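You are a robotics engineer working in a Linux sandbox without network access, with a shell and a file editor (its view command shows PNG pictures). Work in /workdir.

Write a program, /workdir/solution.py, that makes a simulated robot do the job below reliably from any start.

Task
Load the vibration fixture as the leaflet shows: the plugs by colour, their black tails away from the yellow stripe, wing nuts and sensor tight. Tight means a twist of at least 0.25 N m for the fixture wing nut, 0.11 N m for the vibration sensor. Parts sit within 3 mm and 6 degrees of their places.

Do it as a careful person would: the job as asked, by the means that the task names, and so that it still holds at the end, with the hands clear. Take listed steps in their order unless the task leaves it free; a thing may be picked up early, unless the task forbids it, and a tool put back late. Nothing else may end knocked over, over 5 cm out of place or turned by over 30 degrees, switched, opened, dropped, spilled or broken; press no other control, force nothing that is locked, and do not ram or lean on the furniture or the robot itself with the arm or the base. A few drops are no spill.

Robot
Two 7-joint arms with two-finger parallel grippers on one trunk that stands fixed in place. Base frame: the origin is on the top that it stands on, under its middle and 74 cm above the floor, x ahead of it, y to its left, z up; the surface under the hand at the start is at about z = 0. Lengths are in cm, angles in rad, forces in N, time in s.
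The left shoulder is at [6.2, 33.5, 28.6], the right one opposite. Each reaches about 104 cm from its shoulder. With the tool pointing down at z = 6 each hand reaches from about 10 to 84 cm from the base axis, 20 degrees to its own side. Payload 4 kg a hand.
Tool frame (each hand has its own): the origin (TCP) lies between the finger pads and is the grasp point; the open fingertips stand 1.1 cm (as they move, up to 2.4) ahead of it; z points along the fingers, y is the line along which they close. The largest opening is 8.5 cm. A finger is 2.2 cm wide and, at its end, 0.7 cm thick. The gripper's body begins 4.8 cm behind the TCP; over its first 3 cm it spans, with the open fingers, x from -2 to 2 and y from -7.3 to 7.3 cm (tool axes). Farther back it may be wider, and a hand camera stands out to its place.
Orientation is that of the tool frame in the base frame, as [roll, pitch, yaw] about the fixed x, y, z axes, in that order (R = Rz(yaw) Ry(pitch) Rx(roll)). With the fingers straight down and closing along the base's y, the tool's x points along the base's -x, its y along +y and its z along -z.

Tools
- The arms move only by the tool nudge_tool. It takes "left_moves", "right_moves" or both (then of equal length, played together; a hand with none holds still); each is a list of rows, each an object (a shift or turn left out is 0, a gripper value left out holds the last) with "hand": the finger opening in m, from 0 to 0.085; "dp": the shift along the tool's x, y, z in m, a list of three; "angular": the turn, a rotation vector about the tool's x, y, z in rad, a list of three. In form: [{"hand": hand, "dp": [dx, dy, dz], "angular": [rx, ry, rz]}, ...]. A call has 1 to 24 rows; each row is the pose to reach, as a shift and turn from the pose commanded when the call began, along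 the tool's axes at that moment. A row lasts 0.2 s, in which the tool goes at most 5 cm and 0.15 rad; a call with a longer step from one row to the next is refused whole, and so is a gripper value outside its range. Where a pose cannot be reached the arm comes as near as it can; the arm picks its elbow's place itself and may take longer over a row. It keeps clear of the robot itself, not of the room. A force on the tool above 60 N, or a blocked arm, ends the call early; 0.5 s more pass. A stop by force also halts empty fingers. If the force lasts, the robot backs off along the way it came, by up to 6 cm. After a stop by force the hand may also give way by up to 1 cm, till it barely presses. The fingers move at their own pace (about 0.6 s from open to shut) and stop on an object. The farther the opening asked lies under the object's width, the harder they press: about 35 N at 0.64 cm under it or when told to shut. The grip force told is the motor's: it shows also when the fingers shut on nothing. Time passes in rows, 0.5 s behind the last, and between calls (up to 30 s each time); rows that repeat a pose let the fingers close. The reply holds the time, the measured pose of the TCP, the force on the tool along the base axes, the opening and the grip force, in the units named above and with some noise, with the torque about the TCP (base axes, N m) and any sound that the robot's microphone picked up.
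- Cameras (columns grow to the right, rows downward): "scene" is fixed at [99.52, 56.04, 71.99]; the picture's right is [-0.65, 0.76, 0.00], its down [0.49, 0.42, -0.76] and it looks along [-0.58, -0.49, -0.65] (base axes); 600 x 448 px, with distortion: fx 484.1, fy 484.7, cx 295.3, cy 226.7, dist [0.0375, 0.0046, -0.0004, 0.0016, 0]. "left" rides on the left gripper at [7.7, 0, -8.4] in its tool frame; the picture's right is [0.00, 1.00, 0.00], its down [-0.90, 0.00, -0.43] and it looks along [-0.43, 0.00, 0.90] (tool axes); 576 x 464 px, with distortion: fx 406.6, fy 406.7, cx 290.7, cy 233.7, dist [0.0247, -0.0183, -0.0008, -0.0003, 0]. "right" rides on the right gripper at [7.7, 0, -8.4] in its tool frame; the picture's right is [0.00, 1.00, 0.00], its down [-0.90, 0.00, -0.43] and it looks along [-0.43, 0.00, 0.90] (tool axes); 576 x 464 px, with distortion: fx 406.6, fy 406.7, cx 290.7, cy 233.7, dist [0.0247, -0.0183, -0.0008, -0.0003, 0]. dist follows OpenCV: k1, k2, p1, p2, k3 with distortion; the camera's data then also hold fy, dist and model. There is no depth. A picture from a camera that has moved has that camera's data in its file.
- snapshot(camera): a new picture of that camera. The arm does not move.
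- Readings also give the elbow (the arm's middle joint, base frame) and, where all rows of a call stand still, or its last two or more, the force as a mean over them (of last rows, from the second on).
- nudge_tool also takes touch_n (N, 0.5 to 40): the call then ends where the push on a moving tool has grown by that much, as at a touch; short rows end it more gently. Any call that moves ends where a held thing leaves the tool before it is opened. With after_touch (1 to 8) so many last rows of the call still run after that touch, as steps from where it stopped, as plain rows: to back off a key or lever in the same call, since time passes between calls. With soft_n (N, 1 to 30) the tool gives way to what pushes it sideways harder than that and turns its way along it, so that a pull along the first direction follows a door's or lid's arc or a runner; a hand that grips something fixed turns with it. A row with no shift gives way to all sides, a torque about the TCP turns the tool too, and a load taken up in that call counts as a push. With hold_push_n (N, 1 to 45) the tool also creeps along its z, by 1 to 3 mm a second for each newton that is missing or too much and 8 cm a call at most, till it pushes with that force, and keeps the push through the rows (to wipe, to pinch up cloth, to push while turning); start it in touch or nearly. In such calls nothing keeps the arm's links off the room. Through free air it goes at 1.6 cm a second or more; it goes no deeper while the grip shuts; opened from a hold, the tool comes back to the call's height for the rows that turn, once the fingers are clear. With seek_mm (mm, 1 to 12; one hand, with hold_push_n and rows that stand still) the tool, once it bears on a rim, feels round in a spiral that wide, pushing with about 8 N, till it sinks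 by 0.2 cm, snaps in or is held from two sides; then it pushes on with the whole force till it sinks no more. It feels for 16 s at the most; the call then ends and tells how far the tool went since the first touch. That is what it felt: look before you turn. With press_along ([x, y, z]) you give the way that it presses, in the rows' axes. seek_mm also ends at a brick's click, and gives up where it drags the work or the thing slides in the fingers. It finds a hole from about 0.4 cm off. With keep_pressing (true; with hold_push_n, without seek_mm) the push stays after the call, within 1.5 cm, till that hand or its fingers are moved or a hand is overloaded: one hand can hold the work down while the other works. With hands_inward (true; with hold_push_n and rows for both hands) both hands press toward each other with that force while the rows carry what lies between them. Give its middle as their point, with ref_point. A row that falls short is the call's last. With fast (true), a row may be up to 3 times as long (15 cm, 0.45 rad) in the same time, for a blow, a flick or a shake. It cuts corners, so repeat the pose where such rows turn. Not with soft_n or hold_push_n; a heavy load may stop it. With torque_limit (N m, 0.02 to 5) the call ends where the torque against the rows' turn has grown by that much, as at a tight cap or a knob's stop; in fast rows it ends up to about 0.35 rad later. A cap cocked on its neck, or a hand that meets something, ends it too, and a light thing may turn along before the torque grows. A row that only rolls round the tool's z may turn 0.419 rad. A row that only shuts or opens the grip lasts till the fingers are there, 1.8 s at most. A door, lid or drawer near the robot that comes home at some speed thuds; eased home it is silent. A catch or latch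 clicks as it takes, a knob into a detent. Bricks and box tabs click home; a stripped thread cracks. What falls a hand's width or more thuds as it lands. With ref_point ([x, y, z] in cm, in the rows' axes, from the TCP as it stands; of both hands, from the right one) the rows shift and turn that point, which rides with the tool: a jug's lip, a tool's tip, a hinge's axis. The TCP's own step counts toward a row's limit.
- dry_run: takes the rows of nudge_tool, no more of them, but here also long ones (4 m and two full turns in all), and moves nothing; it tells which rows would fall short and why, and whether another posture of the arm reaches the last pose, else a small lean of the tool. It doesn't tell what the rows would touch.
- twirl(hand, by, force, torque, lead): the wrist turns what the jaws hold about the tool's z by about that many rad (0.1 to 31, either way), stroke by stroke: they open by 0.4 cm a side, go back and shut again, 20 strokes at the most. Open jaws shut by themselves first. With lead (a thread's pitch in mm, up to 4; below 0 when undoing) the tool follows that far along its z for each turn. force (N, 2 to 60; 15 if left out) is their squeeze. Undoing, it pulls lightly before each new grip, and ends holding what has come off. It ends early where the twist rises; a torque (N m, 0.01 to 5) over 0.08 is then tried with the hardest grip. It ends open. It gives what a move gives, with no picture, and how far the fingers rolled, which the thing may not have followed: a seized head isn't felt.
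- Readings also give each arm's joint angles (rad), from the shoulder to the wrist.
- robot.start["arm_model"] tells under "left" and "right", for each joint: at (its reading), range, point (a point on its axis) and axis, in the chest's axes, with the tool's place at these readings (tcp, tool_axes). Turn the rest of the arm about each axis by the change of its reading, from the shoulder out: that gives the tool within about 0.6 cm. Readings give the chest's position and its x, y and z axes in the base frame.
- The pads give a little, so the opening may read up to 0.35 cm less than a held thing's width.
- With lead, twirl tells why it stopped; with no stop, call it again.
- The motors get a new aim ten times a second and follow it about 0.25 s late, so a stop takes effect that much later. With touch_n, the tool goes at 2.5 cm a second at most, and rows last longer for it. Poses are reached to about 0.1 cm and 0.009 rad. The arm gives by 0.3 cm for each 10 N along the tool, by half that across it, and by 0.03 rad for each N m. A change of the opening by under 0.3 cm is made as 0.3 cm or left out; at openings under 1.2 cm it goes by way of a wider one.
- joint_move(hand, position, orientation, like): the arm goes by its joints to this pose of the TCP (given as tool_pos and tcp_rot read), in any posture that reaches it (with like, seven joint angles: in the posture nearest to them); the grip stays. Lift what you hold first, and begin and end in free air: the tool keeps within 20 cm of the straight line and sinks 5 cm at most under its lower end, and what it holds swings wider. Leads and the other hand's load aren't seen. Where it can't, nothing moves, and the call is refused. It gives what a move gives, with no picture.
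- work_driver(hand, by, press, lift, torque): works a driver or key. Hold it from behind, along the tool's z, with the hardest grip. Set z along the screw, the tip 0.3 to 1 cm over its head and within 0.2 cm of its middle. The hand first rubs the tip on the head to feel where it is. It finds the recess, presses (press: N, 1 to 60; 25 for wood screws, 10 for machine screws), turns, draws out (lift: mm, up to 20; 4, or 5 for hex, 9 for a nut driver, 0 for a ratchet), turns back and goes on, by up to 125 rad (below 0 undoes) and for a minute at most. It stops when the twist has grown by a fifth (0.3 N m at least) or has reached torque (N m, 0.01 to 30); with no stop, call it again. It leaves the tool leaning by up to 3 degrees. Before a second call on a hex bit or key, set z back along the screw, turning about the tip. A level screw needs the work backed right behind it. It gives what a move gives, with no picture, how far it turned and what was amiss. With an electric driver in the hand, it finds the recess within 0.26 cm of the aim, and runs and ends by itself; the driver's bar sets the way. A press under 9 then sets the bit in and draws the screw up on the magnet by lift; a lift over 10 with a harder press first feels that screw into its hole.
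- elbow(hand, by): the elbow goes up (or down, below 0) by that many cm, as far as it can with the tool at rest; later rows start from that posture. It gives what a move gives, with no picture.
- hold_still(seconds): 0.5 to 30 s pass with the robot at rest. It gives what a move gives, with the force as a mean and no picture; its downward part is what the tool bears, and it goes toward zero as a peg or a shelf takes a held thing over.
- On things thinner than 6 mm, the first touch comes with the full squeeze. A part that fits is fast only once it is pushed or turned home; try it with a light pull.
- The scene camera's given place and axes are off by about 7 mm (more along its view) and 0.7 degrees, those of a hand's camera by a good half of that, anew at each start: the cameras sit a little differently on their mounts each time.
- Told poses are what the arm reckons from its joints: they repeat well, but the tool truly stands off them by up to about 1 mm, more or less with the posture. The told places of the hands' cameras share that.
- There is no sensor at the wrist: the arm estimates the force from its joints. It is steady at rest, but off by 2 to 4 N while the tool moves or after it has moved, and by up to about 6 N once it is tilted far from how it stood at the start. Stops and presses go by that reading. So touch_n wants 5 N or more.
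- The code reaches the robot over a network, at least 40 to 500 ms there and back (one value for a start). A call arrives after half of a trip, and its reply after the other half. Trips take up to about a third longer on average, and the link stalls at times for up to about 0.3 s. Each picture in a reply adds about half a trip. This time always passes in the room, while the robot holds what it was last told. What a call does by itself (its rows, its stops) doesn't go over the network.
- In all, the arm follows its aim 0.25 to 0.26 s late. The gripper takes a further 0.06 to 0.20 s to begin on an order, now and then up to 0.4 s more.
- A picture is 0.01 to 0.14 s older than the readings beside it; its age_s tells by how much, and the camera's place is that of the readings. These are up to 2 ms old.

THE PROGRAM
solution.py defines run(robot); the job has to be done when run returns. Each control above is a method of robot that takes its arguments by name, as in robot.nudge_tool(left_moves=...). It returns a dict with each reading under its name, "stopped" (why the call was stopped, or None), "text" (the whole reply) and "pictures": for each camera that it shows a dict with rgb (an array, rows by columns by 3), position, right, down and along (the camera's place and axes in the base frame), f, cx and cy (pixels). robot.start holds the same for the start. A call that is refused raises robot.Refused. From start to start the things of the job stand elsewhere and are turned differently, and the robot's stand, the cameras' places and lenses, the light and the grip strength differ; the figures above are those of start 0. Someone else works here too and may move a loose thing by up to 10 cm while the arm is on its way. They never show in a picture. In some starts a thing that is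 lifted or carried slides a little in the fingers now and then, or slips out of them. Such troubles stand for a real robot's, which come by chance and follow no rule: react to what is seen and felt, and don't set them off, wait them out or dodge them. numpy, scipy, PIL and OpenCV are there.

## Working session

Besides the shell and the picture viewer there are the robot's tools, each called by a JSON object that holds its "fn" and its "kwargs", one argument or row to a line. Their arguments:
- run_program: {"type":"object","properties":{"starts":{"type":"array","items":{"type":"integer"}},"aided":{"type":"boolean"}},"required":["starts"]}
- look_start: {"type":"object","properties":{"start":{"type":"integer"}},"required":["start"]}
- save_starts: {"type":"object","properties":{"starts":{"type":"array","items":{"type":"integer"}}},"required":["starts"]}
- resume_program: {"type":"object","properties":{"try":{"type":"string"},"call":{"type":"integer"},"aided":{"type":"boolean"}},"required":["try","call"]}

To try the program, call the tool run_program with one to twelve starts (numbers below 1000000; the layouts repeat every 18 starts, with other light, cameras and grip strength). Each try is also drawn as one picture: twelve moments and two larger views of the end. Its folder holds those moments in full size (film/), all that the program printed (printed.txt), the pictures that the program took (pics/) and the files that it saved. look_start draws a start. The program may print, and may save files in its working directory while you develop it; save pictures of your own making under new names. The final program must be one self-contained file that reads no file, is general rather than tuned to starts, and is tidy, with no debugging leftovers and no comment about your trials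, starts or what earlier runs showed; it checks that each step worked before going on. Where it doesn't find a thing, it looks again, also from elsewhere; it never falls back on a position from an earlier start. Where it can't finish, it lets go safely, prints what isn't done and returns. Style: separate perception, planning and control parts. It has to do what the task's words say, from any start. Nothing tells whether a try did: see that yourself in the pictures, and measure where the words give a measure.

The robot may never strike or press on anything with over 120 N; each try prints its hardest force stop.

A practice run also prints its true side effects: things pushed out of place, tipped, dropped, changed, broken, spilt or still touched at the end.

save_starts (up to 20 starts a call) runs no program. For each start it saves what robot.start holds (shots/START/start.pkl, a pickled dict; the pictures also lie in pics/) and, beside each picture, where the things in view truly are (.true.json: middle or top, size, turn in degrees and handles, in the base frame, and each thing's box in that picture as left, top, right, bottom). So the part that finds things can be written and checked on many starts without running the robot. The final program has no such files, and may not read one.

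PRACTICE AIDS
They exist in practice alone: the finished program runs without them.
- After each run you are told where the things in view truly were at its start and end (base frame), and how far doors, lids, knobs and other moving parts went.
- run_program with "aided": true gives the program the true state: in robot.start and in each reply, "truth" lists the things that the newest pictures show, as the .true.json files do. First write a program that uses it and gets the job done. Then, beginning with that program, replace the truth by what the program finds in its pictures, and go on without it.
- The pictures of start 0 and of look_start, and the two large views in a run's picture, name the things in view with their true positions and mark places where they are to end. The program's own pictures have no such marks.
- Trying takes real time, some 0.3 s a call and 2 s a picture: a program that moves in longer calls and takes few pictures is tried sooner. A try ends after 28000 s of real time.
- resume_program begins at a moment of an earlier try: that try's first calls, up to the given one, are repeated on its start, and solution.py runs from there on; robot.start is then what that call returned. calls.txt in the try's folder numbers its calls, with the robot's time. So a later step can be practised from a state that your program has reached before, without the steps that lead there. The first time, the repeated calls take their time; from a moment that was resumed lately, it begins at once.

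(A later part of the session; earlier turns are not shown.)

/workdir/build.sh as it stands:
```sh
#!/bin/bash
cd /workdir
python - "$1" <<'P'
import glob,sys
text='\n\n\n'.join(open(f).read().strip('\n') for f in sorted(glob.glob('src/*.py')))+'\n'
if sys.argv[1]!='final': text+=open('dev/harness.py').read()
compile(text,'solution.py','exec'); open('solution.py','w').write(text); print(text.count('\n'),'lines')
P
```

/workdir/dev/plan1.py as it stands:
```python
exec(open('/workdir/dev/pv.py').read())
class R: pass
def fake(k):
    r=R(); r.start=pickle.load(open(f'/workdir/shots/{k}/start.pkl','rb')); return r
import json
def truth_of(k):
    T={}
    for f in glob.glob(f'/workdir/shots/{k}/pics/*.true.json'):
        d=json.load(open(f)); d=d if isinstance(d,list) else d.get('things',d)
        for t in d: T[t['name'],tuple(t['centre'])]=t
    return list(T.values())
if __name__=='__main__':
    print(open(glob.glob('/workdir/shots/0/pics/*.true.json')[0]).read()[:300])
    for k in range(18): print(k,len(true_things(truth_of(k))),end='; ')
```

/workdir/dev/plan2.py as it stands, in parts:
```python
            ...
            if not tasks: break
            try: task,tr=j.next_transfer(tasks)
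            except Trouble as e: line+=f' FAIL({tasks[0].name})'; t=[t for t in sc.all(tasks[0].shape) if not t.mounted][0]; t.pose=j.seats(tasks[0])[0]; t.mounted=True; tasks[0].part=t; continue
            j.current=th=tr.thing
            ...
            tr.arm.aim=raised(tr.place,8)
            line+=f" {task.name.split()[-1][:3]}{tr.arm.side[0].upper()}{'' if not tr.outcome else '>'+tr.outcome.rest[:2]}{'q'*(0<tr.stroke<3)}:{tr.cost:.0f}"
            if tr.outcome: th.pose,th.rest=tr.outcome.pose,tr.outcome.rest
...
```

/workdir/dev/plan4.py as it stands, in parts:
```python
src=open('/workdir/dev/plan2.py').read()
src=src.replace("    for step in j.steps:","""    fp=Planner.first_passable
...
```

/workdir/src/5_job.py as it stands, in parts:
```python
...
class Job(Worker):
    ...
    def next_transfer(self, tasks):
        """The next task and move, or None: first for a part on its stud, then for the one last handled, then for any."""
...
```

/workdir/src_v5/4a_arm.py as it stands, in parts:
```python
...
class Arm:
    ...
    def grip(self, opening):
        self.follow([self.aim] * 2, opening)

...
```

```bash
cd /workdir && cat src/1_geometry.py
```

```text
"""Loads the vibration fixture: saddles, plugs, clamp bar, wing nuts and sensor.

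Lengths are in cm, angles in rad, and a pose is a 4 x 4 matrix. The file has five parts:
geometry and part models, perception, planning, control, and the job itself.
"""
import itertools
from contextlib import suppress
from dataclasses import dataclass, field
from functools import cached_property, lru_cache

import cv2
import numpy as np
from scipy.spatial.transform import Rotation

# ======================================================================================
# Geometry and part models
# ======================================================================================

PI = np.pi
UP = np.array([0.0, 0.0, 1.0])


def frame(position=(0, 0, 0), rotation=None):
    pose = np.eye(4)
    pose[:3, 3] = position
    if rotation is not None:
        pose[:3, :3] = rotation
    return pose


def shift(x=0.0, y=0.0, z=0.0):
    return frame((x, y, z))


def turn(vector):
    """Pose that turns by a rotation vector."""
    return frame(rotation=cv2.Rodrigues(np.asarray(vector, float))[0])


def about_x(angle):
    return turn((angle, 0, 0))


def about_y(angle):
    return turn((0, angle, 0))


def about_z(angle):
    return turn((0, 0, angle))


def inverse(pose):
    return np.linalg.inv(pose)


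def apply(pose, points):
    return np.asarray(points, float) @ pose[:3, :3].T + pose[:3, 3]


def place_of(pose):
    return pose[:3, 3]


def yaw_of(pose):
    return np.arctan2(pose[1, 0], pose[0, 0])


def rotation_vector(pose):
    return Rotation.from_matrix(pose[:3, :3]).as_rotvec()


def apart(a, b):
    """Distance and angle between two poses."""
    step = inverse(a) @ b
    return np.linalg.norm(place_of(step)), np.linalg.norm(rotation_vector(step))


def levelled(pose, height):
    """The pose with its z upright, at a given height."""
    return shift(*place_of(pose)[:2], height) @ about_z(yaw_of(pose))


def nudged(pose, change):
    """The pose shifted by change[:3] and turned about its origin by change[3:], in outer axes."""
    return frame(place_of(pose) + change[:3], turn(change[3:])[:3, :3] @ pose[:3, :3])


def raised(pose, height):
    return shift(z=height) @ pose


def wrap(angle):
    return (angle + PI) % (2 * PI) - PI


def unit(vector):
    return vector / np.linalg.norm(vector, axis=-1, keepdims=True)


DOWN = about_y(PI)


class Solid:
    """Convex body between two rings of corners.

    A mark is a flat patch on another body. Edges under the height sharp_from don't show well in pictures.
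    """

    def __init__(self, low, high, paint, mark=False, sharp_from=-np.inf):
        self.low, self.high = np.array(low, float), np.array(high, float)
        self.paint, self.mark, self.sharp_from = paint, mark, sharp_from
        self.corners = np.vstack([self.low, self.high])
        low, high = self.low, self.high
        next_low, next_high = np.roll(low, -1, axis=0), np.roll(high, -1, axis=0)
        cap = np.cross(low[1] - low[0], low[2] - low[0])
        normals = unit(np.vstack([cap, cap, np.cross(next_low - low, high - low)]))
        on_face = np.vstack([low[0], high[0], low])
        outward = np.sign(((on_face - self.corners.mean(0)) * normals).sum(1))
        self.normals = normals * outward[:, None]
        self.offsets = (self.normals * on_face).sum(1)
        sides = 2 + np.arange(len(low))
        self.edges = list(zip(
            np.vstack([low, high, low]), np.vstack([next_low, next_high, high]),
            np.r_[0 * sides, 0 * sides + 1, np.roll(sides, 1)], np.r_[sides, sides, sides]))

    def moved(self, pose):
        return Solid(apply(pose, self.low), apply(pose, self.high), self.paint, self.mark)


def block(xs, ys, zs, paint, **options):
    ring = [(xs[0], ys[0]), (xs[1], ys[0]), (xs[1], ys[1]), (xs[0], ys[1])]
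    return Solid(*[[(x, y, z) for x, y in ring] for z in zs], paint, **options)


def column(diameters, zs, paint, x=0.0, sides=20, phase=0.0, **options):
    """Upright cylinder, cone or prism; the diameters are taken across the corners."""
    angles = phase + 2 * PI * np.arange(sides) / sides
    rings = [np.c_[x + d / 2 * np.cos(angles), d / 2 * np.sin(angles), np.full(sides, z)]
             for d, z in zip(np.broadcast_to(diameters, 2), zs)]
    return Solid(*rings, paint, **options)


class Boxes:
    """A set of oriented boxes."""

    def __init__(self, centres, axes, halves):
        self.centres, self.axes, self.halves = centres, axes, halves

    @staticmethod
    def of(*spans):
        """Boxes given by their x, y and z ranges."""
        spans = np.array(spans, float).reshape(-1, 3, 2)
        return Boxes(spans.mean(2), np.tile(np.eye(3), (len(spans), 1, 1)),
                     abs(spans[..., 1] - spans[..., 0]) / 2)

    @staticmethod
    def join(sets):
        return Boxes(*[np.concatenate([getattr(boxes, name) for boxes in sets])
                       for name in ('centres', 'axes', 'halves')])

    def at(self, pose):
        return Boxes(apply(pose, self.centres), pose[:3, :3] @ self.axes, self.halves)

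    def grown(self, margin):
        return Boxes(self.centres, self.axes, self.halves + margin)

    def lowest(self):
        """Height of the lowest corner of each box."""
        return self.centres[:, 2] - (abs(self.axes[:, 2]) * self.halves).sum(1)

    def touches(self, other, margin=0.0):
        """Whether any box comes within the margin of any of the other's (separating axes)."""
        between = other.centres[None] - self.centres[:, None]
        reach = (abs(self.axes) @ self.halves[..., None])[:, None, :, 0] + \
                (abs(other.axes) @ other.halves[..., None])[None, :, :, 0]
        i, j = np.nonzero((abs(between) < reach + margin).all(2))
        if not len(i):
            return False
        own, its = self.axes[i].transpose(0, 2, 1), other.axes[j].transpose(0, 2, 1)
        lines = np.concatenate([own, its, np.cross(own[:, :, None], its[:, None]).reshape(-1, 9, 3)], 1)
        lines /= np.maximum(np.linalg.norm(lines, axis=2, keepdims=True), 1e-6)
        gaps = (abs(lines @ between[i, j][..., None]) - abs(lines @ self.axes[i]) @ self.halves[i][..., None]
                - abs(lines @ other.axes[j]) @ other.halves[j][..., None])
        return bool((gaps.max(1) < max(margin, 1e-3)).any())


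class Shape:
    """What a kind of thing looks like (solids), what room it takes (boxes) and how it can rest."""

    def __init__(self, name, solids, boxes=None, rests=None, period=2 * PI, spacing=0.3, symmetries=(np.eye(4),)):
        self.name, self.solids, self.boxes, self.symmetries = name, solids, boxes, symmetries
        self.rests = {key: self.grounded(pose) for key, pose in (rests or {'level': np.eye(4)}).items()}
        self.period, self.spacing = period, spacing

    @cached_property
    def corners(self):
        return np.vstack([solid.corners for solid in self.solids])

    @cached_property
    def middle(self):
        return (self.corners.min(0) + self.corners.max(0)) / 2

    @cached_property
    def radius(self):
        return np.linalg.norm(self.corners - self.middle, axis=1).max()

    def grounded(self, pose):
        """The pose shifted so that the shape's middle is over the origin and it rests on z = 0."""
        x, y, _ = apply(pose, self.middle)
        return shift(-x, -y, -apply(pose, self.corners)[:, 2].min()) @ pose

    @cached_property
    def edge_points(self):
        """Points along all edges: place, direction, both faces' normals, and the solid's number."""
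        rows = []
        for number, solid in enumerate(self.solids):
            for start, end, one, two in solid.edges:
                length = np.linalg.norm(end - start)
                count = max(1, round(length / self.spacing)) if length > 0.05 and start[2] > solid.sharp_from else 0
                rows += [(start + (end - start) * (k + 0.5) / count, (end - start) / length,
                          solid.normals[one], solid.normals[two], number) for k in range(count)]
        return [np.array(items) for items in zip(*rows)]

    @cached_property
    def inner_points(self):
        """About a hundred points scattered through the bodies, and their paints."""
        bodies, chance = [solid for solid in self.solids if not solid.mark], np.random.default_rng(0)
        sizes = np.array([np.sort(np.ptp(solid.corners, axis=0))[1:].prod() for solid in bodies])
        points, paints = [], []
        for solid, count in zip(bodies, np.ceil(100 * sizes / sizes.sum()).astype(int)):
            ring = chance.dirichlet(np.full(len(solid.low), 1.0 / len(solid.low)), count)
            points += list(ring @ solid.low + chance.random((count, 1)) * (ring @ (solid.high - solid.low)))
            paints += [solid.paint] * count
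        return np.array(points), paints

    @cached_property
    def planes(self):
        """Face planes of the bodies (not the marks), and the index at which each body begins."""
        bodies = [solid for solid in self.solids if not solid.mark]
        return (np.vstack([solid.normals for solid in bodies]), np.hstack([solid.offsets for solid in bodies]),
                np.cumsum([0] + [len(solid.offsets) for solid in bodies[:-1]]))

    def encloses(self, points, depth):
        """Which points lie at least that deep in one of the bodies."""
        normals, offsets, firsts = self.planes
        return (np.maximum.reduceat(points @ normals.T - offsets, firsts, axis=1) < -depth).any(1)


PLATE = 1.4
STUD_X, STUD_TOP = 8.8, 11.5
SADDLE_WIDTH, SADDLE_FLOOR, SLEEVE, POCKET_PITCH = 4.57, 0.8, 3.6, 4.6
BAR_WIDTH, BAR_THICKNESS, BAR_STUD_TOP = 3.15, 1.22, 1.9
PLUG_WIDTH, PLUG_TAIL = 2.79, 1.79
NUT_SPAN, NUT_BODY = 3.9, 1.69
SENSOR_FLATS, SENSOR_BODY = 1.9, 1.745


def base_shape():
    """Origin in the middle of the underside, x along the row of studs, the yellow stripe toward -y."""
    solids = [block((-10.46, 10.46), (-5.47, 5.47), (0, PLATE - 0.07), 'plate', sharp_from=0.7),
              block((-8.025, 8.025), (-5.205, -4.37), (PLATE, PLATE + 0.02), 'yellow', mark=True)]
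    for x in (-STUD_X, STUD_X):
        solids += [column(0.7, (PLATE, 10.1), 'metal', x, sharp_from=np.inf),
                   column(0.8, (10.1, STUD_TOP - 0.12), 'metal', x),
                   column((0.8, 0.68), (STUD_TOP - 0.12, STUD_TOP), 'metal', x)]
    boxes = Boxes.of([(-10.5, 10.5), (-5.5, 5.5), (0, PLATE - 0.3)],
                     *[[(x - 0.4, x + 0.4), (-0.4, 0.4), (PLATE, STUD_TOP)] for x in (-STUD_X, STUD_X)])
    return Shape('base', solids, boxes)


def saddle_shape():
    half = SADDLE_WIDTH / 2
    solids = [block((-9.98, 9.98), (-half, half), (0, SADDLE_FLOOR), 'white')]
    for x, side in itertools.product((-POCKET_PITCH, 0, POCKET_PITCH), (-1, 1)):
        solids.append(block((x + side * 1.45, x + side * 1.93), (-half, half), (SADDLE_FLOOR, 1.83), 'white'))
        solids.append(block((x - 1.45, x + 1.45), (side * 1.9, side * half), (SADDLE_FLOOR, 1.13), 'white'))
    for x in (-STUD_X, STUD_X):
        solids.append(column(2.2, (SADDLE_FLOOR, SLEEVE - 0.05), 'white', x))
        solids.append(column(1.18, (SLEEVE - 0.05, SLEEVE - 0.04), 'hole', x, mark=True))
    boxes = Boxes.of([(-10, 10), (-half, half), (0, 1.8)],
                     *[[(x - 1.1, x + 1.1), (-1.1, 1.1), (1.8, SLEEVE)] for x in (-STUD_X, STUD_X)])
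    return Shape('saddle', solids, boxes, period=PI)


def bar_shape():
    half = BAR_WIDTH / 2
    solids = [block((-9.97, 9.97), (-half, half), (0, BAR_THICKNESS), 'red'),
              column(0.47, (BAR_THICKNESS, BAR_STUD_TOP), 'metal'),
              column(0.6, (-0.005, 0), 'bare red', mark=True, sharp_from=np.inf)]
    solids += [column(0.95, (BAR_THICKNESS, BAR_THICKNESS + 0.01), 'hole', x, mark=True) for x in (-STUD_X, STUD_X)]
    boxes = Boxes.of([(-10, 10), (-half, half), (0, BAR_THICKNESS)], [(-0.25, 0.25), (-0.25, 0.25), (0, BAR_STUD_TOP)])
    return Shape('clamp bar', solids, boxes, period=PI)


def plug_shape(colour):
    """Origin in the middle of the coloured body, x toward the tail."""
    full = PLUG_WIDTH / np.cos(PI / 8)
    body = [((full - 0.26, full), (-1.79, -1.66)), (full, (-1.66, 1.66)), ((full, full - 0.26), (1.66, 1.79))]
    solids = [column(diameters, ends, colour, sides=8, phase=PI / 8) for diameters, ends in body]
    solids += [column(1.79, (-3.0, -1.79), 'metal'), column(PLUG_TAIL, (1.79, 3.6), 'dark'),
               column((1.46, 0.875), (3.6, 5.59), 'dark')]
    boxes = Boxes.of(*[[ends, (-half, half), (-half, half)]
                       for ends, half in (((-1.8, 1.8), 1.4), ((-3.1, 3.6), 0.88), ((3.6, 5.6), 0.6))])
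    return Shape(colour + ' plug', [solid.moved(about_y(PI / 2)) for solid in solids], boxes, spacing=0.2,
                 symmetries=[about_x(k * PI / 4) for k in range(8)])


def tipped(angle):
    """Turns an upright part so that its top tips toward x and its own x lies along y."""
    return about_y(angle) @ about_z(PI / 2)


def nut_shape():
    """Origin in the middle of the foot, z along the thread, wings along x."""
    profile = [(0.8, 0.22), (1.23, 0.3), (1.95, 1.1), (1.95, 1.81), (1.57, 2.02), (1.04, 1.79), (0.76, 1.23)]
    wings = [Solid(*[[(side * r, y, z) for r, z in profile] for y in (-0.18, 0.18)], 'metal') for side in (-1, 1)]
    boxes = Boxes.of([(-0.85, 0.85), (-0.85, 0.85), (0, 1.2)], [(-1.95, 1.95), (-0.2, 0.2), (0.3, 2.0)])
    rests = {'level': tipped(PI / 2), 'rolled left': about_x(0.34) @ tipped(PI / 2),
             'rolled right': about_x(-0.34) @ tipped(PI / 2), 'nose down': tipped(2.25),
             'upright': np.eye(4), 'inverted': tipped(PI)}
    return Shape('wing nut', [column(NUT_BODY, (0, 1.2), 'metal')] + wings, boxes, rests, spacing=0.15,
                 symmetries=[np.eye(4), about_z(PI)])


def sensor_shape():
    """Origin in the middle of the foot, z along the thread, two flats facing y."""
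    solids = [column(SENSOR_FLATS / np.cos(PI / 6), (0, 0.9), 'brass', sides=6),
              column(SENSOR_BODY, (0.9, 2.57), 'brass'), column(0.35, (2.57, 3.13), 'metal', sides=12)]
    boxes = Boxes.of([(-1.1, 1.1), (-0.95, 0.95), (0, 2.6)], [(-0.2, 0.2), (-0.2, 0.2), (2.6, 3.15)])
    return Shape('sensor', solids, boxes, {'level': tipped(1.615), 'upright': np.eye(4)}, spacing=0.15,
                 symmetries=[about_z(k * PI / 3) for k in range(6)])


def leaflet_shape():
    """Origin in the middle of the front foot edge; the board leans back toward y."""
    lean = about_x(-0.52)
    board = block((-21, 21), (0, 0.3), (0, 30.5), 'white').moved(lean)
    boxes = Boxes.join([Boxes.of([(-21, 21), (0, 10), (0, 30.5)]).at(lean), Boxes.of([(-21, 21), (10, 20), (0, 17)])])
    return Shape('leaflet', [board], boxes, spacing=1.0)


BASE, SADDLE, BAR, NUT, SENSOR, LEAFLET = (
    base_shape(), saddle_shape(), bar_shape(), nut_shape(), sensor_shape(), leaflet_shape())
BEAMS = (SADDLE, BAR)
PLUGS = {colour: plug_shape(colour) for colour in ('blue', 'orange', 'grey')}


def fingertip(opening):
    """How far the fingertips stand ahead of the TCP at an opening."""
    return np.sqrt(32.6 - (opening / 2 - 0.49) ** 2) - 3.27


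def finger_boxes(opening):
    tip, half = fingertip(opening), opening / 2
    return Boxes.of(*[[(-1.1, 1.1), (side * half, side * (half + thickness)), (tip - 3.7, tip - back)]
                      for side in (-1, 1) for thickness, back in ((0.7, 0.0), (1.3, 0.6))])


def hand_boxes(opening):
    """Linkage, body, camera and wrist in the tool frame."""
    tip, links, knuckles = fingertip(opening), opening / 2 + 3.2, max(6.3, opening / 2 + 3.1)
    return Boxes.of([(-1.4, 1.4), (-links, links), (tip - 5.5, tip - 3.5)],
                    [(-2, 2), (-knuckles, knuckles), (-9.8, tip - 5.5)],
                    [(-5.4, 3.7), (-3.7, 3.7), (-13, -8.2)], [(3.7, 10), (-2.3, 2.3), (-13, -8.1)],
                    [(-4.6, 8.1), (-4.6, 4.6), (-17.3, -13)], [(-4.6, 4.6), (-4.6, 4.6), (-36, -17.3)])


def post(x, y, radius, height):
    slab = Boxes.of([(-radius, radius), (-0.42 * radius, 0.42 * radius), (0, height)])
    return Boxes.join([slab.at(shift(x, y) @ about_z(k * PI / 4)) for k in range(4)])


CAMERA_ON_TOOL = frame((7.68, 0, -8.43), np.array([[0, -0.9026, -0.4305], [1, 0, 0], [0, -0.4305, 0.9026]]))
TRUNK = Boxes.join([post(0, 0, 4.8, 6.5), post(6.2, 33.5, 4.8, 34), post(6.2, -33.5, 4.8, 34),
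                    Boxes.of([(-13, 7.3), (-2.6, 2.6), (6.5, 10.1)], [(-13, 2), (-2, 2), (10, 60)])])


@dataclass(eq=False)
class Thing:
    """A thing in the room, as last seen or placed."""
    shape: Shape
    pose: np.ndarray
    rest: str = 'level'
    score: float = 0.0
    support: float = 0.0
    mounted: bool = False
    failed_grips: list = field(default_factory=list)
    stopovers: list = field(default_factory=list)

    @property
    def middle(self):
        return apply(self.pose, self.shape.middle)

    @property
    def floor(self):
        """The frame on the surface right under the thing's middle."""
        return self.pose @ inverse(self.shape.rests[self.rest])

    @property
    def boxes(self):
        return self.shape.boxes.at(self.pose)

    @property
    def on_mat(self):
        """Whether it rests on the mat in one of its usual ways."""
        return bool(abs(self.floor[2, 3]) < 0.01 and self.floor[2, 2] > 0.99999)
```

```bash
cd /workdir && cat src/2a_view.py src/2b_find.py
```

```text
# ======================================================================================
# Perception
# ======================================================================================

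# Each paint's range of log(red / green), log(blue / green) and log brightness, all relative to the mat.
PAINTS = {
    'mat': ((-0.04, 0.04), (-0.04, 0.04), (-0.8, 0.4)),
    'dark': ((0.14, 0.40), (0.02, 0.22), (-3.0, -0.3)),
    'plate': ((0.14, 0.32), (0.05, 0.20), (-1.5, 0.35)),
    'white': ((0.18, 0.36), (-0.10, 0.06), (-0.5, 1.0)),
    'grey': ((0.16, 0.28), (0.07, 0.17), (-0.5, 0.4)),
    'metal': ((0.11, 0.36), (-0.02, 0.22), (-3.0, 1.0)),
    'yellow': ((0.22, 0.50), (-1.30, -0.40), (-0.2, 0.5)),
    'brass': ((0.15, 0.56), (-1.10, -0.20), (-1.3, 0.5)),
    'orange': ((0.60, 1.10), (-1.10, -0.35), (-1.0, 0.4)),
    'red': ((0.70, 1.70), (-0.20, 0.20), (-1.2, 0.3)),
    'bare red': ((0.70, 1.70), (-0.20, 0.20), (-1.2, 0.3)),  # under the bar's stud: tells which face is up
    'blue': ((-0.55, 0.00), (0.35, 1.00), (-1.2, 0.3)),
    'hole': ((-9.0, 9.0), (-9.0, 9.0), (-3.0, -0.3)),
}
PAINT_SOFTNESS = (0.07, 0.07, 0.25)
FAR = 1000.0


def fill_hull(canvas, pixels, value):
    cv2.fillConvexPoly(canvas, cv2.convexHull(np.round(16 * pixels).astype(np.int32)), value, shift=4)


def finger_shape(opening):
    """The two fingers and their links, as the hand camera sees them."""
    tip, half = fingertip(opening), opening / 2
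    finger = [(0, 0), (0.6, 0), (1.35, -0.7), (1.45, -3.75), (0, -3.75)]
    link = [(0.3, -3.7), (1.5, -3.6), (2.5, -4.0), (3.6, -7.0), (0.3, -7.0)]
    return Shape('fingers', [Solid(*[[(x, side * (half + y), tip + z) for y, z in outline] for x in (-width, width)], 'dark')
                             for side in (-1, 1) for outline, width in ((finger, 1.1), (link, 1.4))])


@lru_cache(maxsize=None)
def pixel_rays(size, focal, centre, lens):
    """The direction in which each pixel looks, in the camera's axes and with a z of 1."""
    pixels = np.dstack(np.indices(size)[::-1]).reshape(-1, 1, 2)
    flat = cv2.undistortPoints((pixels - np.array(centre)) / focal, np.eye(3), np.array(lens)).reshape(*size, 2)
    return np.dstack([flat, np.ones(size)]).astype(np.float32)


class View:
    """A picture of a hand camera, with the tool pose and finger opening at which it was taken."""

    def __init__(self, picture, opening, mount):
        self.rgb = picture['rgb'].astype(np.float32)
        self.size = self.rgb.shape[:2]
        self.focal = np.array([picture['f'], picture.get('fy', picture['f'])])
        self.centre = np.array([picture['cx'], picture['cy']])
        self.lens = np.r_[picture.get('dist', []), np.zeros(5)][:5]
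        axes = np.c_[picture['right'], picture['down'], picture['along']]
        self.told = frame(picture['position'], Rotation.from_matrix(axes).as_matrix())
        self.tool, self.opening, self.likeness = self.told @ inverse(CAMERA_ON_TOOL), opening, {}
        self.remount(mount)

    def remount(self, mount):
        """Corrects the camera's told place by how it truly sits on the hand."""
        self.camera = self.told @ mount
        self.eye, self.from_world = place_of(self.camera), inverse(self.camera)
        fingers = np.zeros(self.size, np.uint8)
        for solid in finger_shape(self.opening).solids:
            fill_hull(fingers, self.project(apply(self.tool, solid.corners)), 1)
        self.usable = cv2.dilate(fingers, np.ones((3, 3)), iterations=22 if np.allclose(mount, np.eye(4)) else 5) == 0

    def project(self, points):
        """Pixels of points in the base frame."""
        local = apply(self.from_world, points)
        x, y = np.moveaxis(np.clip(local[..., :2] / np.maximum(local[..., 2:], 0.5), -2, 2), -1, 0)
        k1, k2, p1, p2, k3 = self.lens
        r = np.minimum(x * x + y * y, 1.2)
        scale = 1 + r * (k1 + r * (k2 + r * k3))
        bent = [x * scale + 2 * p1 * x * y + p2 * (r + 2 * x * x), y * scale + p1 * (r + 2 * y * y) + 2 * p2 * x * y]
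        return np.stack(bent, -1) * self.focal + self.centre

    def sample(self, image, pixels):
        """Values of an image at pixels; zero outside the picture."""
        flat = np.asarray(pixels, np.float32).reshape(-1, pixels.shape[-2], 2)
        values = cv2.remap(np.asarray(image, np.float32), flat, None, cv2.INTER_LINEAR)
        return values.reshape(pixels.shape[:-1] + image.shape[2:])

    def pixel_size(self, point):
        return np.linalg.norm(point - self.eye, axis=-1) / self.focal[0]

    def render(self, things):
        """The depth of the nearest thing at each pixel, and its paint's number in PAINTS; 0 where there is none."""
        rays = pixel_rays(self.size, *map(tuple, (self.focal, self.centre, self.lens)))
        depth, paints = np.full(self.size, FAR, np.float32), np.zeros(self.size, np.uint8)
        for thing in things:
            local = self.from_world @ thing.pose
            for solid in thing.shape.solids:
                pixels = self.project(apply(thing.pose, solid.corners))
                (left, top), (right, bottom) = np.maximum([pixels.min(0), pixels.max(0) + 1], 0).astype(int)
                window, normals = np.s_[top:bottom, left:right], solid.normals @ local[:3, :3].T
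                entry = first_crossings(rays[window] @ normals.T, solid.offsets + normals @ place_of(local), [0])[..., 0]
                nearer = (entry > 0) & (entry < depth[window])
                depth[window][nearer], paints[window][nearer] = entry[nearer], list(PAINTS).index(solid.paint)
        return depth, paints

    @cached_property
    def tints(self):
        logs = np.log(cv2.GaussianBlur(self.rgb, (0, 0), 0.7) + 8)
        red, green, blue = np.moveaxis(logs, -1, 0)
        mat = (green - red > 0.11) & (green - red < 0.4) & (green - blue > 0.02) & (green - blue < 0.25) & (green > 4)
        red, green, blue = np.moveaxis(logs - np.median(logs[mat] if mat.sum() > 500 else [[4.8, 5.04, 4.93]], 0), -1, 0)
        return red - green, blue - green, (red + green + blue) / 3

    @cached_property
    def sharpness(self):
        """How sharply the brightness changes at each pixel, from 0 to 1."""
        return np.clip((cv2.morphologyEx(self.tints[2], cv2.MORPH_GRADIENT, np.ones((3, 3))) - 0.12) / 0.1, 0, 1)

    def like(self, paint):
        """How well each pixel fits a paint, from 0 to 1."""
        if paint not in self.likeness:
            off = [np.maximum(low - tint, tint - high) / softness
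                   for tint, (low, high), softness in zip(self.tints, PAINTS[paint], PAINT_SOFTNESS)]
            self.likeness[paint] = np.clip(1 - np.maximum.reduce(off), 0, 1)
        return self.likeness[paint]


def first_crossings(slopes, gaps, firsts):
    """Where rays enter convex bodies (inf: missed), from their slopes and gaps to the bodies' face planes."""
    crossing = gaps / np.where(abs(slopes) < 1e-9, 1e-9, slopes)
    enter = np.maximum.reduceat(np.where(slopes < 0, crossing, 0), firsts, axis=-1)
    leave = np.minimum.reduceat(np.where(slopes >= 0, crossing, np.inf), firsts, axis=-1)
    return np.where(enter < leave, enter, np.inf)


def ray_entries(shape, pose, eye, points):
    """Where the rays from the eye through the points enter each body; 1 is at the point."""
    normals, offsets, firsts = shape.planes
    back = inverse(pose)
    eye = apply(back, eye)
    return first_crossings((apply(back, points) - eye) @ normals.T, offsets - normals @ eye, firsts)


def outline(view, thing, others):
    """Points (in the thing's frame) on its visible borders, with their outward directions and paints."""
    points, tangents, one, two, numbers = thing.shape.edge_points
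    rays = apply(inverse(thing.pose), view.eye) - points
    keep = ((one * rays).sum(1) > 0) != ((two * rays).sum(1) > 0)
    outward = unit(np.cross(tangents[keep], rays[keep]) + 1e-9)
    outward *= np.sign((outward * (one + two)[keep]).sum(1, keepdims=True))
    points, paints = points[keep], np.array([solid.paint for solid in thing.shape.solids])[numbers[keep]]
    places = apply(thing.pose, points)
    beside = apply(thing.pose, points + outward * 2.5 * view.pixel_size(places)[:, None])
    on_edge = apply(thing.pose, points + outward * 0.005)
    keep = view.sample(view.usable, view.project(places)[None])[0] > 0.99
    sight = unit(thing.middle - view.eye)
    for other in [thing] + [other for other in others if other is not thing]:
        if np.linalg.norm(np.cross(other.middle - view.eye, sight)) < other.shape.radius + 1.5 * thing.shape.radius:
            same = paints[:, None] == np.array([solid.paint for solid in other.shape.solids if not solid.mark])
            next_to = ray_entries(other.shape, other.pose, view.eye, beside)
            keep &= ~((ray_entries(other.shape, other.pose, view.eye, on_edge) < 0.995) | (next_to < 0.985)
                      | (same & np.isfinite(next_to))).any(1)
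    return points[keep], outward[keep], paints[keep]


def match_edges(view, thing, others, reach):
    """Finds the picture's edge across each border point; gives points, normals, edge positions, weights."""
    points, outward, paints = outline(view, thing, others)
    if not len(points):
        return points, np.zeros((0, 2)), np.zeros(0), np.zeros(0)
    pixels = view.project(apply(thing.pose, points))
    normals = unit(view.project(apply(thing.pose, points + 0.02 * outward)) - pixels)
    steps = np.arange(-reach - 3, reach + 3.1, 0.5)
    lines = pixels[:, None] + steps[:, None] * normals[:, None]
    along = (normals[:, ::-1] * (1, -1))[:, None]
    colours = sum(view.sample(view.rgb, lines + k * along) for k in (-1, 0, 1)) / 3
    strength = np.linalg.norm(colours[:, 7:-3] + colours[:, 6:-4] - colours[:, 4:-6] - colours[:, 3:-7], axis=2)
    strength *= view.sample(view.usable, lines[:, 5:-5]) > 0.99
    likeness = np.zeros(lines.shape[:2])
    for paint in set(paints):
        likeness[paints == paint] = view.sample(view.like(paint), lines[paints == paint])
    before, middle, after = strength[:, :-2], strength[:, 1:-1], strength[:, 2:]
    fitting = 0.15 + likeness[:, 2:-10] * (1 - 0.8 * likeness[:, 10:-2])
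    merit = np.sqrt(middle) * fitting * ((middle >= before) & (middle > after)) * np.exp(-0.7 * (steps[6:-6] / reach) ** 2)
    best = np.arange(len(points)), merit.argmax(1)
    curve = np.minimum(before[best] - 2 * middle[best] + after[best], -1e-6)
    offsets = steps[6:-6][best[1]] + 0.25 * np.clip((before[best] - after[best]) / curve, -1, 1)
    weights = np.clip((middle[best] - 8) / 30, 0, 1) * np.minimum(fitting[best] + 0.2, 1) * (merit[best] > 0)
    return points, normals, (pixels * normals).sum(1) + offsets, weights


def fit_edges(arrange, spread, reaches, others=()):
    """Fits parameters so that model borders lie on picture edges.

    arrange(parameters) lists (view, thing) pairs; spread is how far each parameter may be from zero.
    Returns the parameters and the support: the share of border points that found their edge,
    in that direction of the picture where the share is least.
    """
    spread = np.array(spread, float)
    values, support = np.zeros(len(spread)), 0.0
    for reach in reaches:
        matches = [match_edges(view, thing, others, reach) for view, thing in arrange(values)]
        weights = np.concatenate([match[3] for match in matches])
        if len(weights) < 8:
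            return values, 0.0

        def misses(parameters):
            return np.concatenate([(view.project(apply(thing.pose, points)) * normals).sum(1) - edges
                                   for (view, thing), (points, normals, edges, _) in zip(arrange(parameters), matches)])

        start, start_miss = values, misses(values)
        slopes = np.array([misses(values + step) - start_miss for step in 1e-4 * np.eye(len(values))]).T / 1e-4
        miss = start_miss
        for scale in (reach / 2, reach / 3, reach / 4, reach / 4):
            weighted = slopes.T * weights / (1 + (miss / scale) ** 2) / (4 * scale) ** 2
            values = start - np.linalg.solve(weighted @ slopes + np.diag(spread ** -2.0),
                                             weighted @ start_miss + start / spread ** 2)
            miss = start_miss + slopes @ (values - start)
        headings = np.arange(12) * PI / 12
        bearing = (np.vstack([match[1] for match in matches]) @ [np.cos(headings), np.sin(headings)]) ** 2
        allowed = np.concatenate([np.maximum(0.045 / view.pixel_size(apply(thing.pose, match[0])), 1.0)
                                  for (view, thing), match in zip(arrange(values), matches)])
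        support = (((abs(miss) < allowed) & (weights > 0.1)) @ bearing / (bearing.sum(0) + 1e-6)).min()
    return values, support


def stencil(canvas, gap, ring_width):
    """Weights for each paint's pixels on a canvas (together 1), and for a ring of pixels a gap away from them."""
    masks = {paint: canvas == number for number, paint in enumerate(PAINTS) if paint not in ('mat', 'hole')}
    roots = {paint: np.sqrt(mask.sum()) for paint, mask in masks.items() if mask.any()}
    weights = {paint: masks[paint] / np.float32(root * sum(roots.values())) for paint, root in roots.items()}
    distance = cv2.distanceTransform((canvas == 0).astype(np.uint8), cv2.DIST_L2, 3)
    ring = (distance > gap) & (distance <= gap + ring_width)
    return weights, ring / np.float32(max(ring.sum(), 1))


class Clues:
    """What a picture shows beyond the mat and the things that are known."""

    def __init__(self, view, known):
        self.view, self.known = view, known
        self.depth, backdrop = view.render(known)
        explained = np.zeros(view.size, np.float32)
        for number in np.unique(backdrop):
            paint, expected = list(PAINTS)[number], np.float32(backdrop == number)
            fitting = view.like(paint)
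            if paint == 'plate':  # it is glossy: only sharp edges betray a grey thing on it
                edges = view.sharpness * cv2.erode(expected, np.ones((9, 9)))
                fitting = fitting * (1 - cv2.morphologyEx(edges, cv2.MORPH_CLOSE, np.ones((15, 15))))
            explained = np.maximum(explained, cv2.dilate(expected, np.ones((5, 5))) * fitting)
        self.unexplained = cv2.morphologyEx(1 - explained, cv2.MORPH_OPEN, np.ones((3, 3))) * view.usable
        self.novelty = (0.4 + 0.6 * self.unexplained) * view.usable

    def shows(self, paint):
        """Where a new thing could be showing a paint; less so where something known would look alike."""
        return self.view.like(paint) * self.novelty

    def rate(self, thing):
        """How well a thing explains the picture (near 1 if well), and how much of it is in sight."""
        view = self.view
        depth, canvas = view.render([thing])
        weights, ring = stencil(canvas, 2.0, max(2.0, 0.3 / view.pixel_size(thing.middle)))
        in_sight = view.usable & (depth < self.depth + 0.2)
        fit = sum((weights[paint] * self.shows(paint) * in_sight).sum() for paint in weights)
        share = sum((weights[paint] * in_sight).sum() for paint in weights)
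        in_picture = view.sample(np.ones(view.size), view.project(apply(thing.pose, thing.shape.corners))[None]).mean()
        return fit / max(share, 1e-3) - 0.7 * (ring * self.unexplained).sum(), share * in_picture


def judged(thing, clues):
    """The thing with its score: near 1 if it explains all pictures, has its edges on theirs, and has room to be."""
    ratings, shares = np.array([clue.rate(thing) for clue in clues]).T
    points = apply(thing.pose, thing.shape.inner_points[0])
    buried = np.any([points[:, 2] < -0.2] + [other.shape.encloses(apply(inverse(other.pose), points), 0.15)
                                             for other in clues[0].known], axis=0)
    thing.score = ratings @ shares / max(shares.sum(), 1.0) * (0.75 + 0.25 * thing.support) - buried.mean()
    return thing


def propose(clue, shape, rest, centre, radius, count, level):
    """Likely poses of a shape that rests near a spot: its image, turned step by step, is slid over the picture."""
    view, resting = clue.view, raised(shape.rests[rest], level)
    height = apply(resting, shape.middle)[2]
    cell = max(shape.radius / 22, 1.5 * view.pixel_size(np.r_[centre[:2], height]))
    half, span = int((1.3 * shape.radius + 0.5) / cell), int((radius + shape.radius) / cell)
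    steps = np.arange(-span, span + 1) * cell
    grid = np.stack(np.broadcast_arrays(centre[0] + steps, centre[1] + steps[:, None], height), -1)
    pixels, eye = view.project(grid), view.eye - np.r_[centre[:2], 0]
    shows = {paint: view.sample(clue.shows(paint), pixels) for paint in {solid.paint for solid in shape.solids}}
    unexplained = view.sample(clue.unexplained, pixels)

    def image(pose):
        canvas = np.zeros((2 * half + 1, 2 * half + 1), np.uint8)
        upper = [solid for solid in shape.solids if apply(pose, solid.corners)[:, 2].max() > level + 0.1]
        for solid in sorted(upper, key=lambda solid: (
                solid.mark, -np.linalg.norm(apply(pose, solid.corners) - eye, axis=1).min())):
            rays = apply(pose, solid.corners) - eye
            flat = eye + rays * (height - eye[2]) / np.minimum(rays[:, 2:], -1)
            fill_hull(canvas, flat[:, :2] / cell + half, list(PAINTS).index(solid.paint))
        return canvas

    best, best_yaw = np.full(grid.shape[:2], -1.0), np.zeros(grid.shape[:2])
    for yaw in np.arange(0, shape.period, 0.1 if shape.radius > 8 else 0.2):
        weights, ring = stencil(image(about_z(yaw) @ resting), 1.0, max(1.5, 0.4 / cell))
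        layers = [(shows[paint], weights[paint]) for paint in weights] + [(unexplained, -0.7 * ring)]
        scores = sum(cv2.filter2D(layer, -1, kernel, borderType=cv2.BORDER_CONSTANT) for layer, kernel in layers)
        best_yaw[scores > best], best = yaw, np.maximum(best, scores)
    best[np.hypot(steps, steps[:, None]) > radius] = -1
    found = []
    while len(found) < count and best.max() > 0.2:
        at = np.unravel_index(best.argmax(), best.shape)
        found.append(Thing(shape, shift(*grid[at][:2]) @ about_z(best_yaw[at]) @ resting, rest))
        best[np.linalg.norm(grid - grid[at], axis=2) < min(shape.radius, 3.0)] = -1
    return found


def refine(views, thing, others, slack=0.5, free=False):
    """The thing fitted to the pictures' edges; unless it is free, it keeps its height and tilt."""
    middle = frame(thing.middle)

    def moved(change):
        return Thing(thing.shape, nudged(middle, change) @ inverse(middle) @ thing.pose, thing.rest)

    reach = np.clip(slack / min(view.pixel_size(thing.middle) for view in views), 3, 18)
    lift, tilt = (2 * slack, 0.2) if free else (0.1 if thing.shape.radius > 8 else 1e-4, 1e-6)
    change, support = fit_edges(lambda change: [(view, moved(change)) for view in views],
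                                (2 * slack, 2 * slack, lift, tilt, tilt, 0.3),
                                (reach, max(reach / 2, 3), max(reach / 4, 2.5), 2), others)
    fitted = moved(change if free else change * (1, 1, 0, 0, 0, 1))
    fitted.support = support
    return fitted


def find_resting(clues, shape, centre, radius, rests, count=1, level=0.0):
    """Things of a shape that rest on a level near a spot: proposed by the first picture, judged by all."""
    views, known = [clue.view for clue in clues], clues[0].known
    guesses = [guess for rest in rests for guess in propose(clues[0], shape, rest, centre, radius, count, level)]
    return [judged(refine(views, guess, known, 0.5 if shape.radius > 4 else 0.25), clues) for guess in guesses]


class Swarm:
    """Search for a shape that may lie in any way: many trial poses climb toward what the pictures show."""

    def __init__(self, clues, shape):
        self.clues, self.shape, self.chance = clues, shape, np.random.default_rng(0)
        points, paints = shape.inner_points
        names = sorted(set(paints))
        self.points, self.layers = points - shape.middle, np.array([names.index(paint) for paint in paints])
        self.maps = []
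        for clue in clues:
            likes = np.array([clue.view.like(paint) for paint in names])
            gains = (np.maximum(likes, 0.4 * likes.max(0)) - 1 + clue.unexplained) * clue.view.usable
            self.maps.append(np.dstack([cv2.GaussianBlur(gain, (0, 0), 1.5) for gain in gains] + [clue.depth]))

    def gains(self, places, layers):
        """How far each picture speaks for a paint at each place (up to 1) or against it (down to -1)."""
        gains = []
        for clue, maps in zip(self.clues, self.maps):
            values = clue.view.sample(maps, clue.view.project(places))
            in_front = apply(clue.view.from_world, places)[..., 2] < values[..., -1] + 0.2
            gains.append(np.where(in_front, values[:, np.arange(places.shape[1]), layers], -0.15))
        return np.where(places[..., 2] < -0.2, -1.0, gains)

    def merits(self, middles, turns):
        """The gains of each trial pose, summed over the area that it takes up in the pictures."""
        sights = unit(np.array([middles - clue.view.eye for clue in self.clues]))
        areas = abs(np.einsum('vni,nij->vnj', sights, turns)) @ (1 / self.points.std(0))
        places = middles[:, None] + self.points @ turns.transpose(0, 2, 1)
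        return (areas * self.gains(places, self.layers).mean(2)).sum(0)

    def seeds(self, centre, radius, count):
        """Trial poses that each put one of the shape's points where its paint seems to be."""
        chance, rests = self.chance, np.array(list(self.shape.rests.values()))[:, :3, :3]
        places = chance.uniform((-radius, -radius, 0), (radius, radius, STUD_TOP + 3), (3000, len(self.points), 3))
        places += (*centre[:2], 0)
        odds = np.maximum(self.gains(places, self.layers).mean(0), 0.01).ravel() ** 4
        rows, numbers = np.unravel_index(chance.choice(len(odds), count, p=odds / odds.sum()), places.shape[:2])
        tilts = chance.normal(size=(count, 3)) * chance.choice((0.05, 0.3, 3.0), (count, 1))
        yaws = chance.uniform(-PI, PI, (count, 1)) * UP
        turns = (Rotation.from_rotvec(tilts) * Rotation.from_rotvec(yaws)).as_matrix() @ chance.choice(rests, count)
        return places[rows, numbers] - (turns @ self.points[numbers, :, None])[..., 0], turns

    def climb(self, centre, radius):
        """The best distinct poses within a radius of a spot."""
        middles, turns = self.seeds(centre, radius, 8000)
        merits, extent = self.merits(middles, turns), self.points.std(0)
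        leverage = np.sqrt((extent ** 2).sum() - extent ** 2)
        for count, step in ((400, 0.5), (200, 0.3), (100, 0.2), (50, 0.1)):
            best = np.argsort(-merits)[:count]
            middles, turns, merits = middles[best], turns[best], merits[best]
            for _ in range(25):
                shifts, spins = self.chance.normal(size=(2, count, 3)) * step * self.chance.random((2, count, 1))
                new_middles = middles + (turns @ (shifts * np.sqrt(extent))[..., None])[..., 0]
                new_turns = turns @ Rotation.from_rotvec(spins / leverage).as_matrix()
                new_merits = self.merits(new_middles, new_turns)
                better = new_merits > merits
                middles[better], turns[better], merits[better] = new_middles[better], new_turns[better], new_merits[better]
        things = []
        for k in np.argsort(-merits):
            thing = nearest_rest(self.shape, frame(middles[k], turns[k]) @ frame(-self.shape.middle))
            if all(np.subtract(apart(thing.pose, other.pose), (0.5, 0.25)).max() > 0 for other in things):
                things.append(thing)
        return things[:8]


def nearest_rest(shape, pose):
    """A thing at a pose, described by the way of resting that it comes nearest to."""
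    things = [Thing(shape, pose @ symmetry, rest) for symmetry in shape.symmetries for rest in shape.rests]
    return max(things, key=lambda thing: thing.floor[2, 2])


def settle(clues, guess):
    """A guess fitted to pictures from several sides, with its height and tilt left free."""
    for slack in (0.4, 0.2):
        guess = refine([clue.view for clue in clues], nearest_rest(guess.shape, guess.pose), clues[0].known, slack, True)
    return judged(guess, clues)


def shown(view, thing):
    """The share of a thing's corners that lie in the picture, clear of the fingers."""
    return view.sample(view.usable, view.project(apply(thing.pose, thing.shape.corners))[None]).mean()


def coverage(view, thing, others=()):
    """How far the visible part of a thing's outline is filled with the right paints."""
    depth, canvas = view.render([thing])
    weights, _ = stencil(canvas * (view.usable & (depth < view.render(others)[0] + 0.2)), 0, 0)
    return sum((weights[paint] * view.like(paint)).sum() for paint in weights)


def ground_point(view):
    """Where the middle of the picture meets the table."""
    return view.eye - view.camera[:3, 2] * view.eye[2] / view.camera[2, 2]


class Ground:
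    """A map of the table top: how mat-like and how white each cell has looked."""
    CELL, CORNER, SIZE = 0.5, np.array([-15.0, -85.0]), (340, 260)

    def __init__(self):
        rows, columns = np.indices(self.SIZE)
        self.points = np.dstack([self.CORNER[0] + columns * self.CELL, self.CORNER[1] + rows * self.CELL, 0 * rows])
        self.mat, self.white = np.zeros(self.SIZE, np.float32), np.zeros(self.SIZE, np.float32)

    def add(self, view):
        pixels = view.project(self.points)
        self.mat = np.maximum(self.mat, view.sample(cv2.erode(view.like('mat'), np.ones((3, 3))) * view.usable, pixels))
        self.white = np.maximum(self.white, view.sample(view.like('white') * view.usable, pixels))

    def add_footprint(self, thing):
        """A part stands on the mat, so the ground under it is mat too."""
        flat = (apply(thing.pose, thing.shape.corners)[:, :2] - self.CORNER) / self.CELL
        hull = cv2.convexHull(np.round(flat).astype(np.int32))
        cv2.fillConvexPoly(self.mat, hull, 1.0)
        cv2.polylines(self.mat, [hull], True, 1.0, 7)

    def room(self, points):
        """Distance from each point to the nearest cell that isn't known to be mat."""
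        mat = cv2.morphologyEx((self.mat > 0.5).astype(np.uint8), cv2.MORPH_CLOSE, np.ones((3, 3)))
        cells = ((np.asarray(points)[None, :, :2] - self.CORNER) / self.CELL).astype(np.float32)
        return cv2.remap(cv2.distanceTransform(mat, cv2.DIST_L2, 3), cells, None, cv2.INTER_NEAREST)[0] * self.CELL

    def board(self, facing):
        """The leaning board that faces a point: a long white foot edge with mat before it and at both ends."""
        white = np.where(self.mat > 0.5, -1, self.white).astype(np.float32)
        mat = np.where(self.mat > 0.5, 1, -self.white).astype(np.float32)
        steps = np.arange(-52, 53) * self.CELL
        best, best_yaw = np.zeros(self.SIZE), np.zeros(self.SIZE)
        for yaw in np.arange(0, 2 * PI, 0.05):
            along = abs(steps * np.cos(yaw) + steps[:, None] * np.sin(yaw))
            back = steps[:, None] * np.cos(yaw) - steps * np.sin(yaw)
            board, front = (along < 21) & (back > 0) & (back < 3), (along < 21) & (back < 0) & (back > -2)
            ends = (along > 21) & (along < 24) & (back > 0) & (back < 3)
            scores = (cv2.filter2D(white, -1, 0.45 * board / board.sum())
                      + cv2.filter2D(mat, -1, 0.3 * front / front.sum() + 0.25 * ends / ends.sum()))
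            scores *= (self.points - facing) @ (-np.sin(yaw), np.cos(yaw), 0) > 0
            best_yaw[scores > best], best = yaw, np.maximum(best, scores)
        at = np.unravel_index(best.argmax(), best.shape)
        return Thing(LEAFLET, frame(self.points[at]) @ about_z(best_yaw[at]), score=best[at])


def finger_offset(views):
    """How far along the closing axis the fingers appear beside their place, going by the pads' inner edges."""
    shifts, edges = np.arange(-0.5, 0.5, 0.01), []
    for side in (-1, 1):
        brightness = 0
        for view in views:
            corner = np.array([-1.1, side * view.opening / 2, fingertip(view.opening)])
            edge = corner + np.array([(way, 0, 0) for way in np.arange(0.2, 1.9, 0.1)]
                                     + [(0, 0, -way) for way in np.arange(0.5, 2.5, 0.1)])
            lines = view.project(apply(view.tool, edge[:, None] + shifts[:, None] * (0, 1, 0)))
            brightness = brightness + view.sample(view.rgb[..., 1], lines).mean(0)
        edges.append(shifts[np.argmax(np.convolve(-side * np.gradient(brightness), np.hanning(11), 'same'))])
    return np.mean(edges)


def calibrate(views, base, others):
    """Finds how the camera sits on the hand from pictures of the base and the fingers; gives that and the support."""
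    mount, support = inverse(views[0].told) @ views[0].camera, 0.0

    def corrected(change):
        return inverse(CAMERA_ON_TOOL) @ nudged(np.eye(4), change) @ CAMERA_ON_TOOL @ mount

    def base_pose(values):
        return nudged(base.pose, np.r_[values[6:8], 0, 0, 0, values[8]])

    def arrange(values):
        truly, pose = corrected(values[:6]), base_pose(values)
        return [(view, Thing(BASE, frame(wobble) @ view.camera @ inverse(view.told @ truly) @ pose))
                for view, wobble in zip(views, values[9:].reshape(-1, 3))]

    for aside, reaches in ((0.5, (18, 10, 5)), (0.01, (5, 3, 2, 2))):
        if aside < 0.1:
            mount = corrected(np.array([0, -finger_offset(views), 0, 0, 0, 0]))
        spread = [0.5, aside, 0.5] + [0.01] * 3 + [1, 1, 0.1] + [0.04] * 3 * len(views)
        values, support = fit_edges(arrange, spread, reaches, others)
        mount, base.pose = corrected(values[:6]), base_pose(values)
        for view in views:
            view.remount(mount)
    return mount, support
```

```bash
cd /workdir && python - <<'P'
s=open('dev/plan2.py').read()
s=s.replace("try: task,tr=j.next_transfer(tasks)\n            except Trouble as e:","try: task,tr=j.next_transfer(tasks)\n            except TypeError as e:").replace("{'q'*(0<tr.stroke<3)}","{'q'*(0<tr.stroke<3)}{'ROUGH'*tr.grip.rough}")
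open('dev/plan2.py','w').write(s)
P
(python dev/plan2.py 0 1 2 3 4 5 6 7 8 > /tmp/p1.txt 2>&1 &  python dev/plan2.py 9 10 11 12 13 14 15 16 17 > /tmp/p2.txt 2>&1; wait); cat /tmp/p1.txt /tmp/p2.txt | cut -c1-260
```

```text
0: sadL:2 pluR:2 pluR:2 pluL:2 sadL:1 pluL:4 pluL>le:6 pluL:1 pluL:2 barR:2 nutL>up:3 nutL:2 nutR>up:4 nutL:2 senL>up:3 senL:2 13s
1: sadL:2 pluL:2 pluR:2 pluL:2 sadL:2 pluR:3 pluR:3 pluL:3 barR:4 nutL>up:3 nutL:2 nutL>up:3 nutL:2 senL>le:6 senR>up:3 senL:2 9s
2: sadL:2 pluL:2 pluR:2 pluR:2 sadR:2 pluL:2 pluL:3 pluR:2 barR:3 nutR>up:5 nutL:4 nutL>up:7 nutR:3 senR>up:4 senR:2 11s
3: sadL:2 pluR:2 pluL:2 pluR:2 sadR:2 pluR:3 pluR:3 pluR:2 barR:3 nutL>up:3 nutR:3 nutR>up:4 nutL:2 senL>le:6 senL>up:3 senL:2 11s
4: sadL:2 pluR:2 pluR:2 pluR:2 sadR>le:6 sadL:1 pluL:2 pluL:2 pluL:2 barL:2 nutR>up:5 nutL:2 nutL>le:8 nutL>up:3 nutR:3 senL>le:6 senL>up:3 senL:2 13s
5: sadR:2 pluR:2 pluR:2 pluL:2 sadL:1 pluR:2 pluL:2 pluL:3 barR:3 nutL>up:3 nutL:2 nutR>up:3 nutL:4 senR>up:4 senL:2 7s
6: sadL:2 pluR:2 pluR:2 pluL:2 sadL:2 pluL:2 pluR:2 pluL:2 barL:2 nutL>up:3 nutL:2 nutL>le:8 nutL>up:3 nutL:2 senL>le:6 senL>up:3 senL:2 9s
7: sadL:2 pluR:2 pluL:2 pluR:2 sadL:1 pluR>le:8 pluL:2 pluL:2 pluR:3 barR:3 nutL>up:3 nutR:2 nutL>le:8 nutR>up:4 nutR:2 senL>le:7 senR>up:5 senL:2 13s
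8: sadL:2 pluL:2 pluR:2 pluR:2 sadL:1 pluL:3 pluR:2 pluR:2 barR:3 nutL>up:3 nutL:3 nutL>up:3 nutL:2 senL>up:3 senL:2 6s
9: sadL:2 pluR:2 pluR:2 pluR:2 sadL:1 pluR:2 pluR:2 pluL:2 barR>le:7 barR:2 nutL>le:7 nutL>up:3 nutL:3 nutL>le:8 nutL>up:3 nutR:3 senL>le:6 senL>up:3 senL:2 15s
10: sadL:2 pluL:2 pluR:2 pluL:2 sadR:1 pluR:3 pluR:2 pluR:2 barR:3 nutL>up:3 nutL:2 nutL>up:5 nutR:2 senL>le:7 senL>up:3 senL:2 11s
11: sadL:3 pluL:2 pluL:3 pluR:4 sadR:3 pluR:3 pluR:3 pluL>le:6 pluL:2 barL:3 nutL:2 nutR>up:3 nutL:2 senR>up:5 senL:2 10s
12: sadL:2 pluL:2 pluR:2 pluR:2 sadL:2 pluL:2 pluR:2 pluL:2 barR:3 nutL>up:3 nutL:4 nutR>up:4 nutL:2 senL>up:3 senL:2 10s
13: sadL>le:7 sadL:2 pluR:2 pluL:2 pluL:2 sadL>le:7 sadL:1 pluR:2 pluL:2 pluL:3 barR:2 nutL>up:3 nutL:2 nutL>up:3 nutL:2 senL>le:6 senL>up:3 senL:2 10s
14: sadR:2 pluL:2 pluL:2 pluR:3 sadR:1 pluL:4 pluR:4 pluL:3 barR:2 nutL:2 nutR>up:4 nutL:2 senL>le:6 senL>up:3 senL:2 9s
15: sadR:2 pluR:3 pluR:2 pluL:2 sadL>le:5 sadR:1 pluL:2 pluL:2 pluL:2 barR:3 nutR>up:4 nutR:2 nutR>up:4 nutR:2 senL>up:3 senL:2 9s
16: sadL:2 pluL:2 pluR:2 pluR:2 sadL:1 pluR:3 pluL:3 pluL:2 barR:2 nutL>up:3 nutL:2 nutL>up:3 nutL:2 senL>up:3 senL:2 7s
17: sadL:2 pluR:2 pluR:2 pluR:2 sadL:1 pluL:2 pluL:3 pluL:2 barR:3 nutL>up:3 nutL:4 nutR>le:7 nutR>up:4 nutL:2 senR>up:4 senL:2 12s
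```

```bash
cd /workdir && sed -i 's/^OVER = .*/OVER = {NUT: 0.1, SENSOR: 0.1, SADDLE: 0.35, BAR: 0.6, **{s: 0.0 for s in PLUGS.values()}}/' dev/harness.py && ./build.sh dev
```

```text
2428 lines
```

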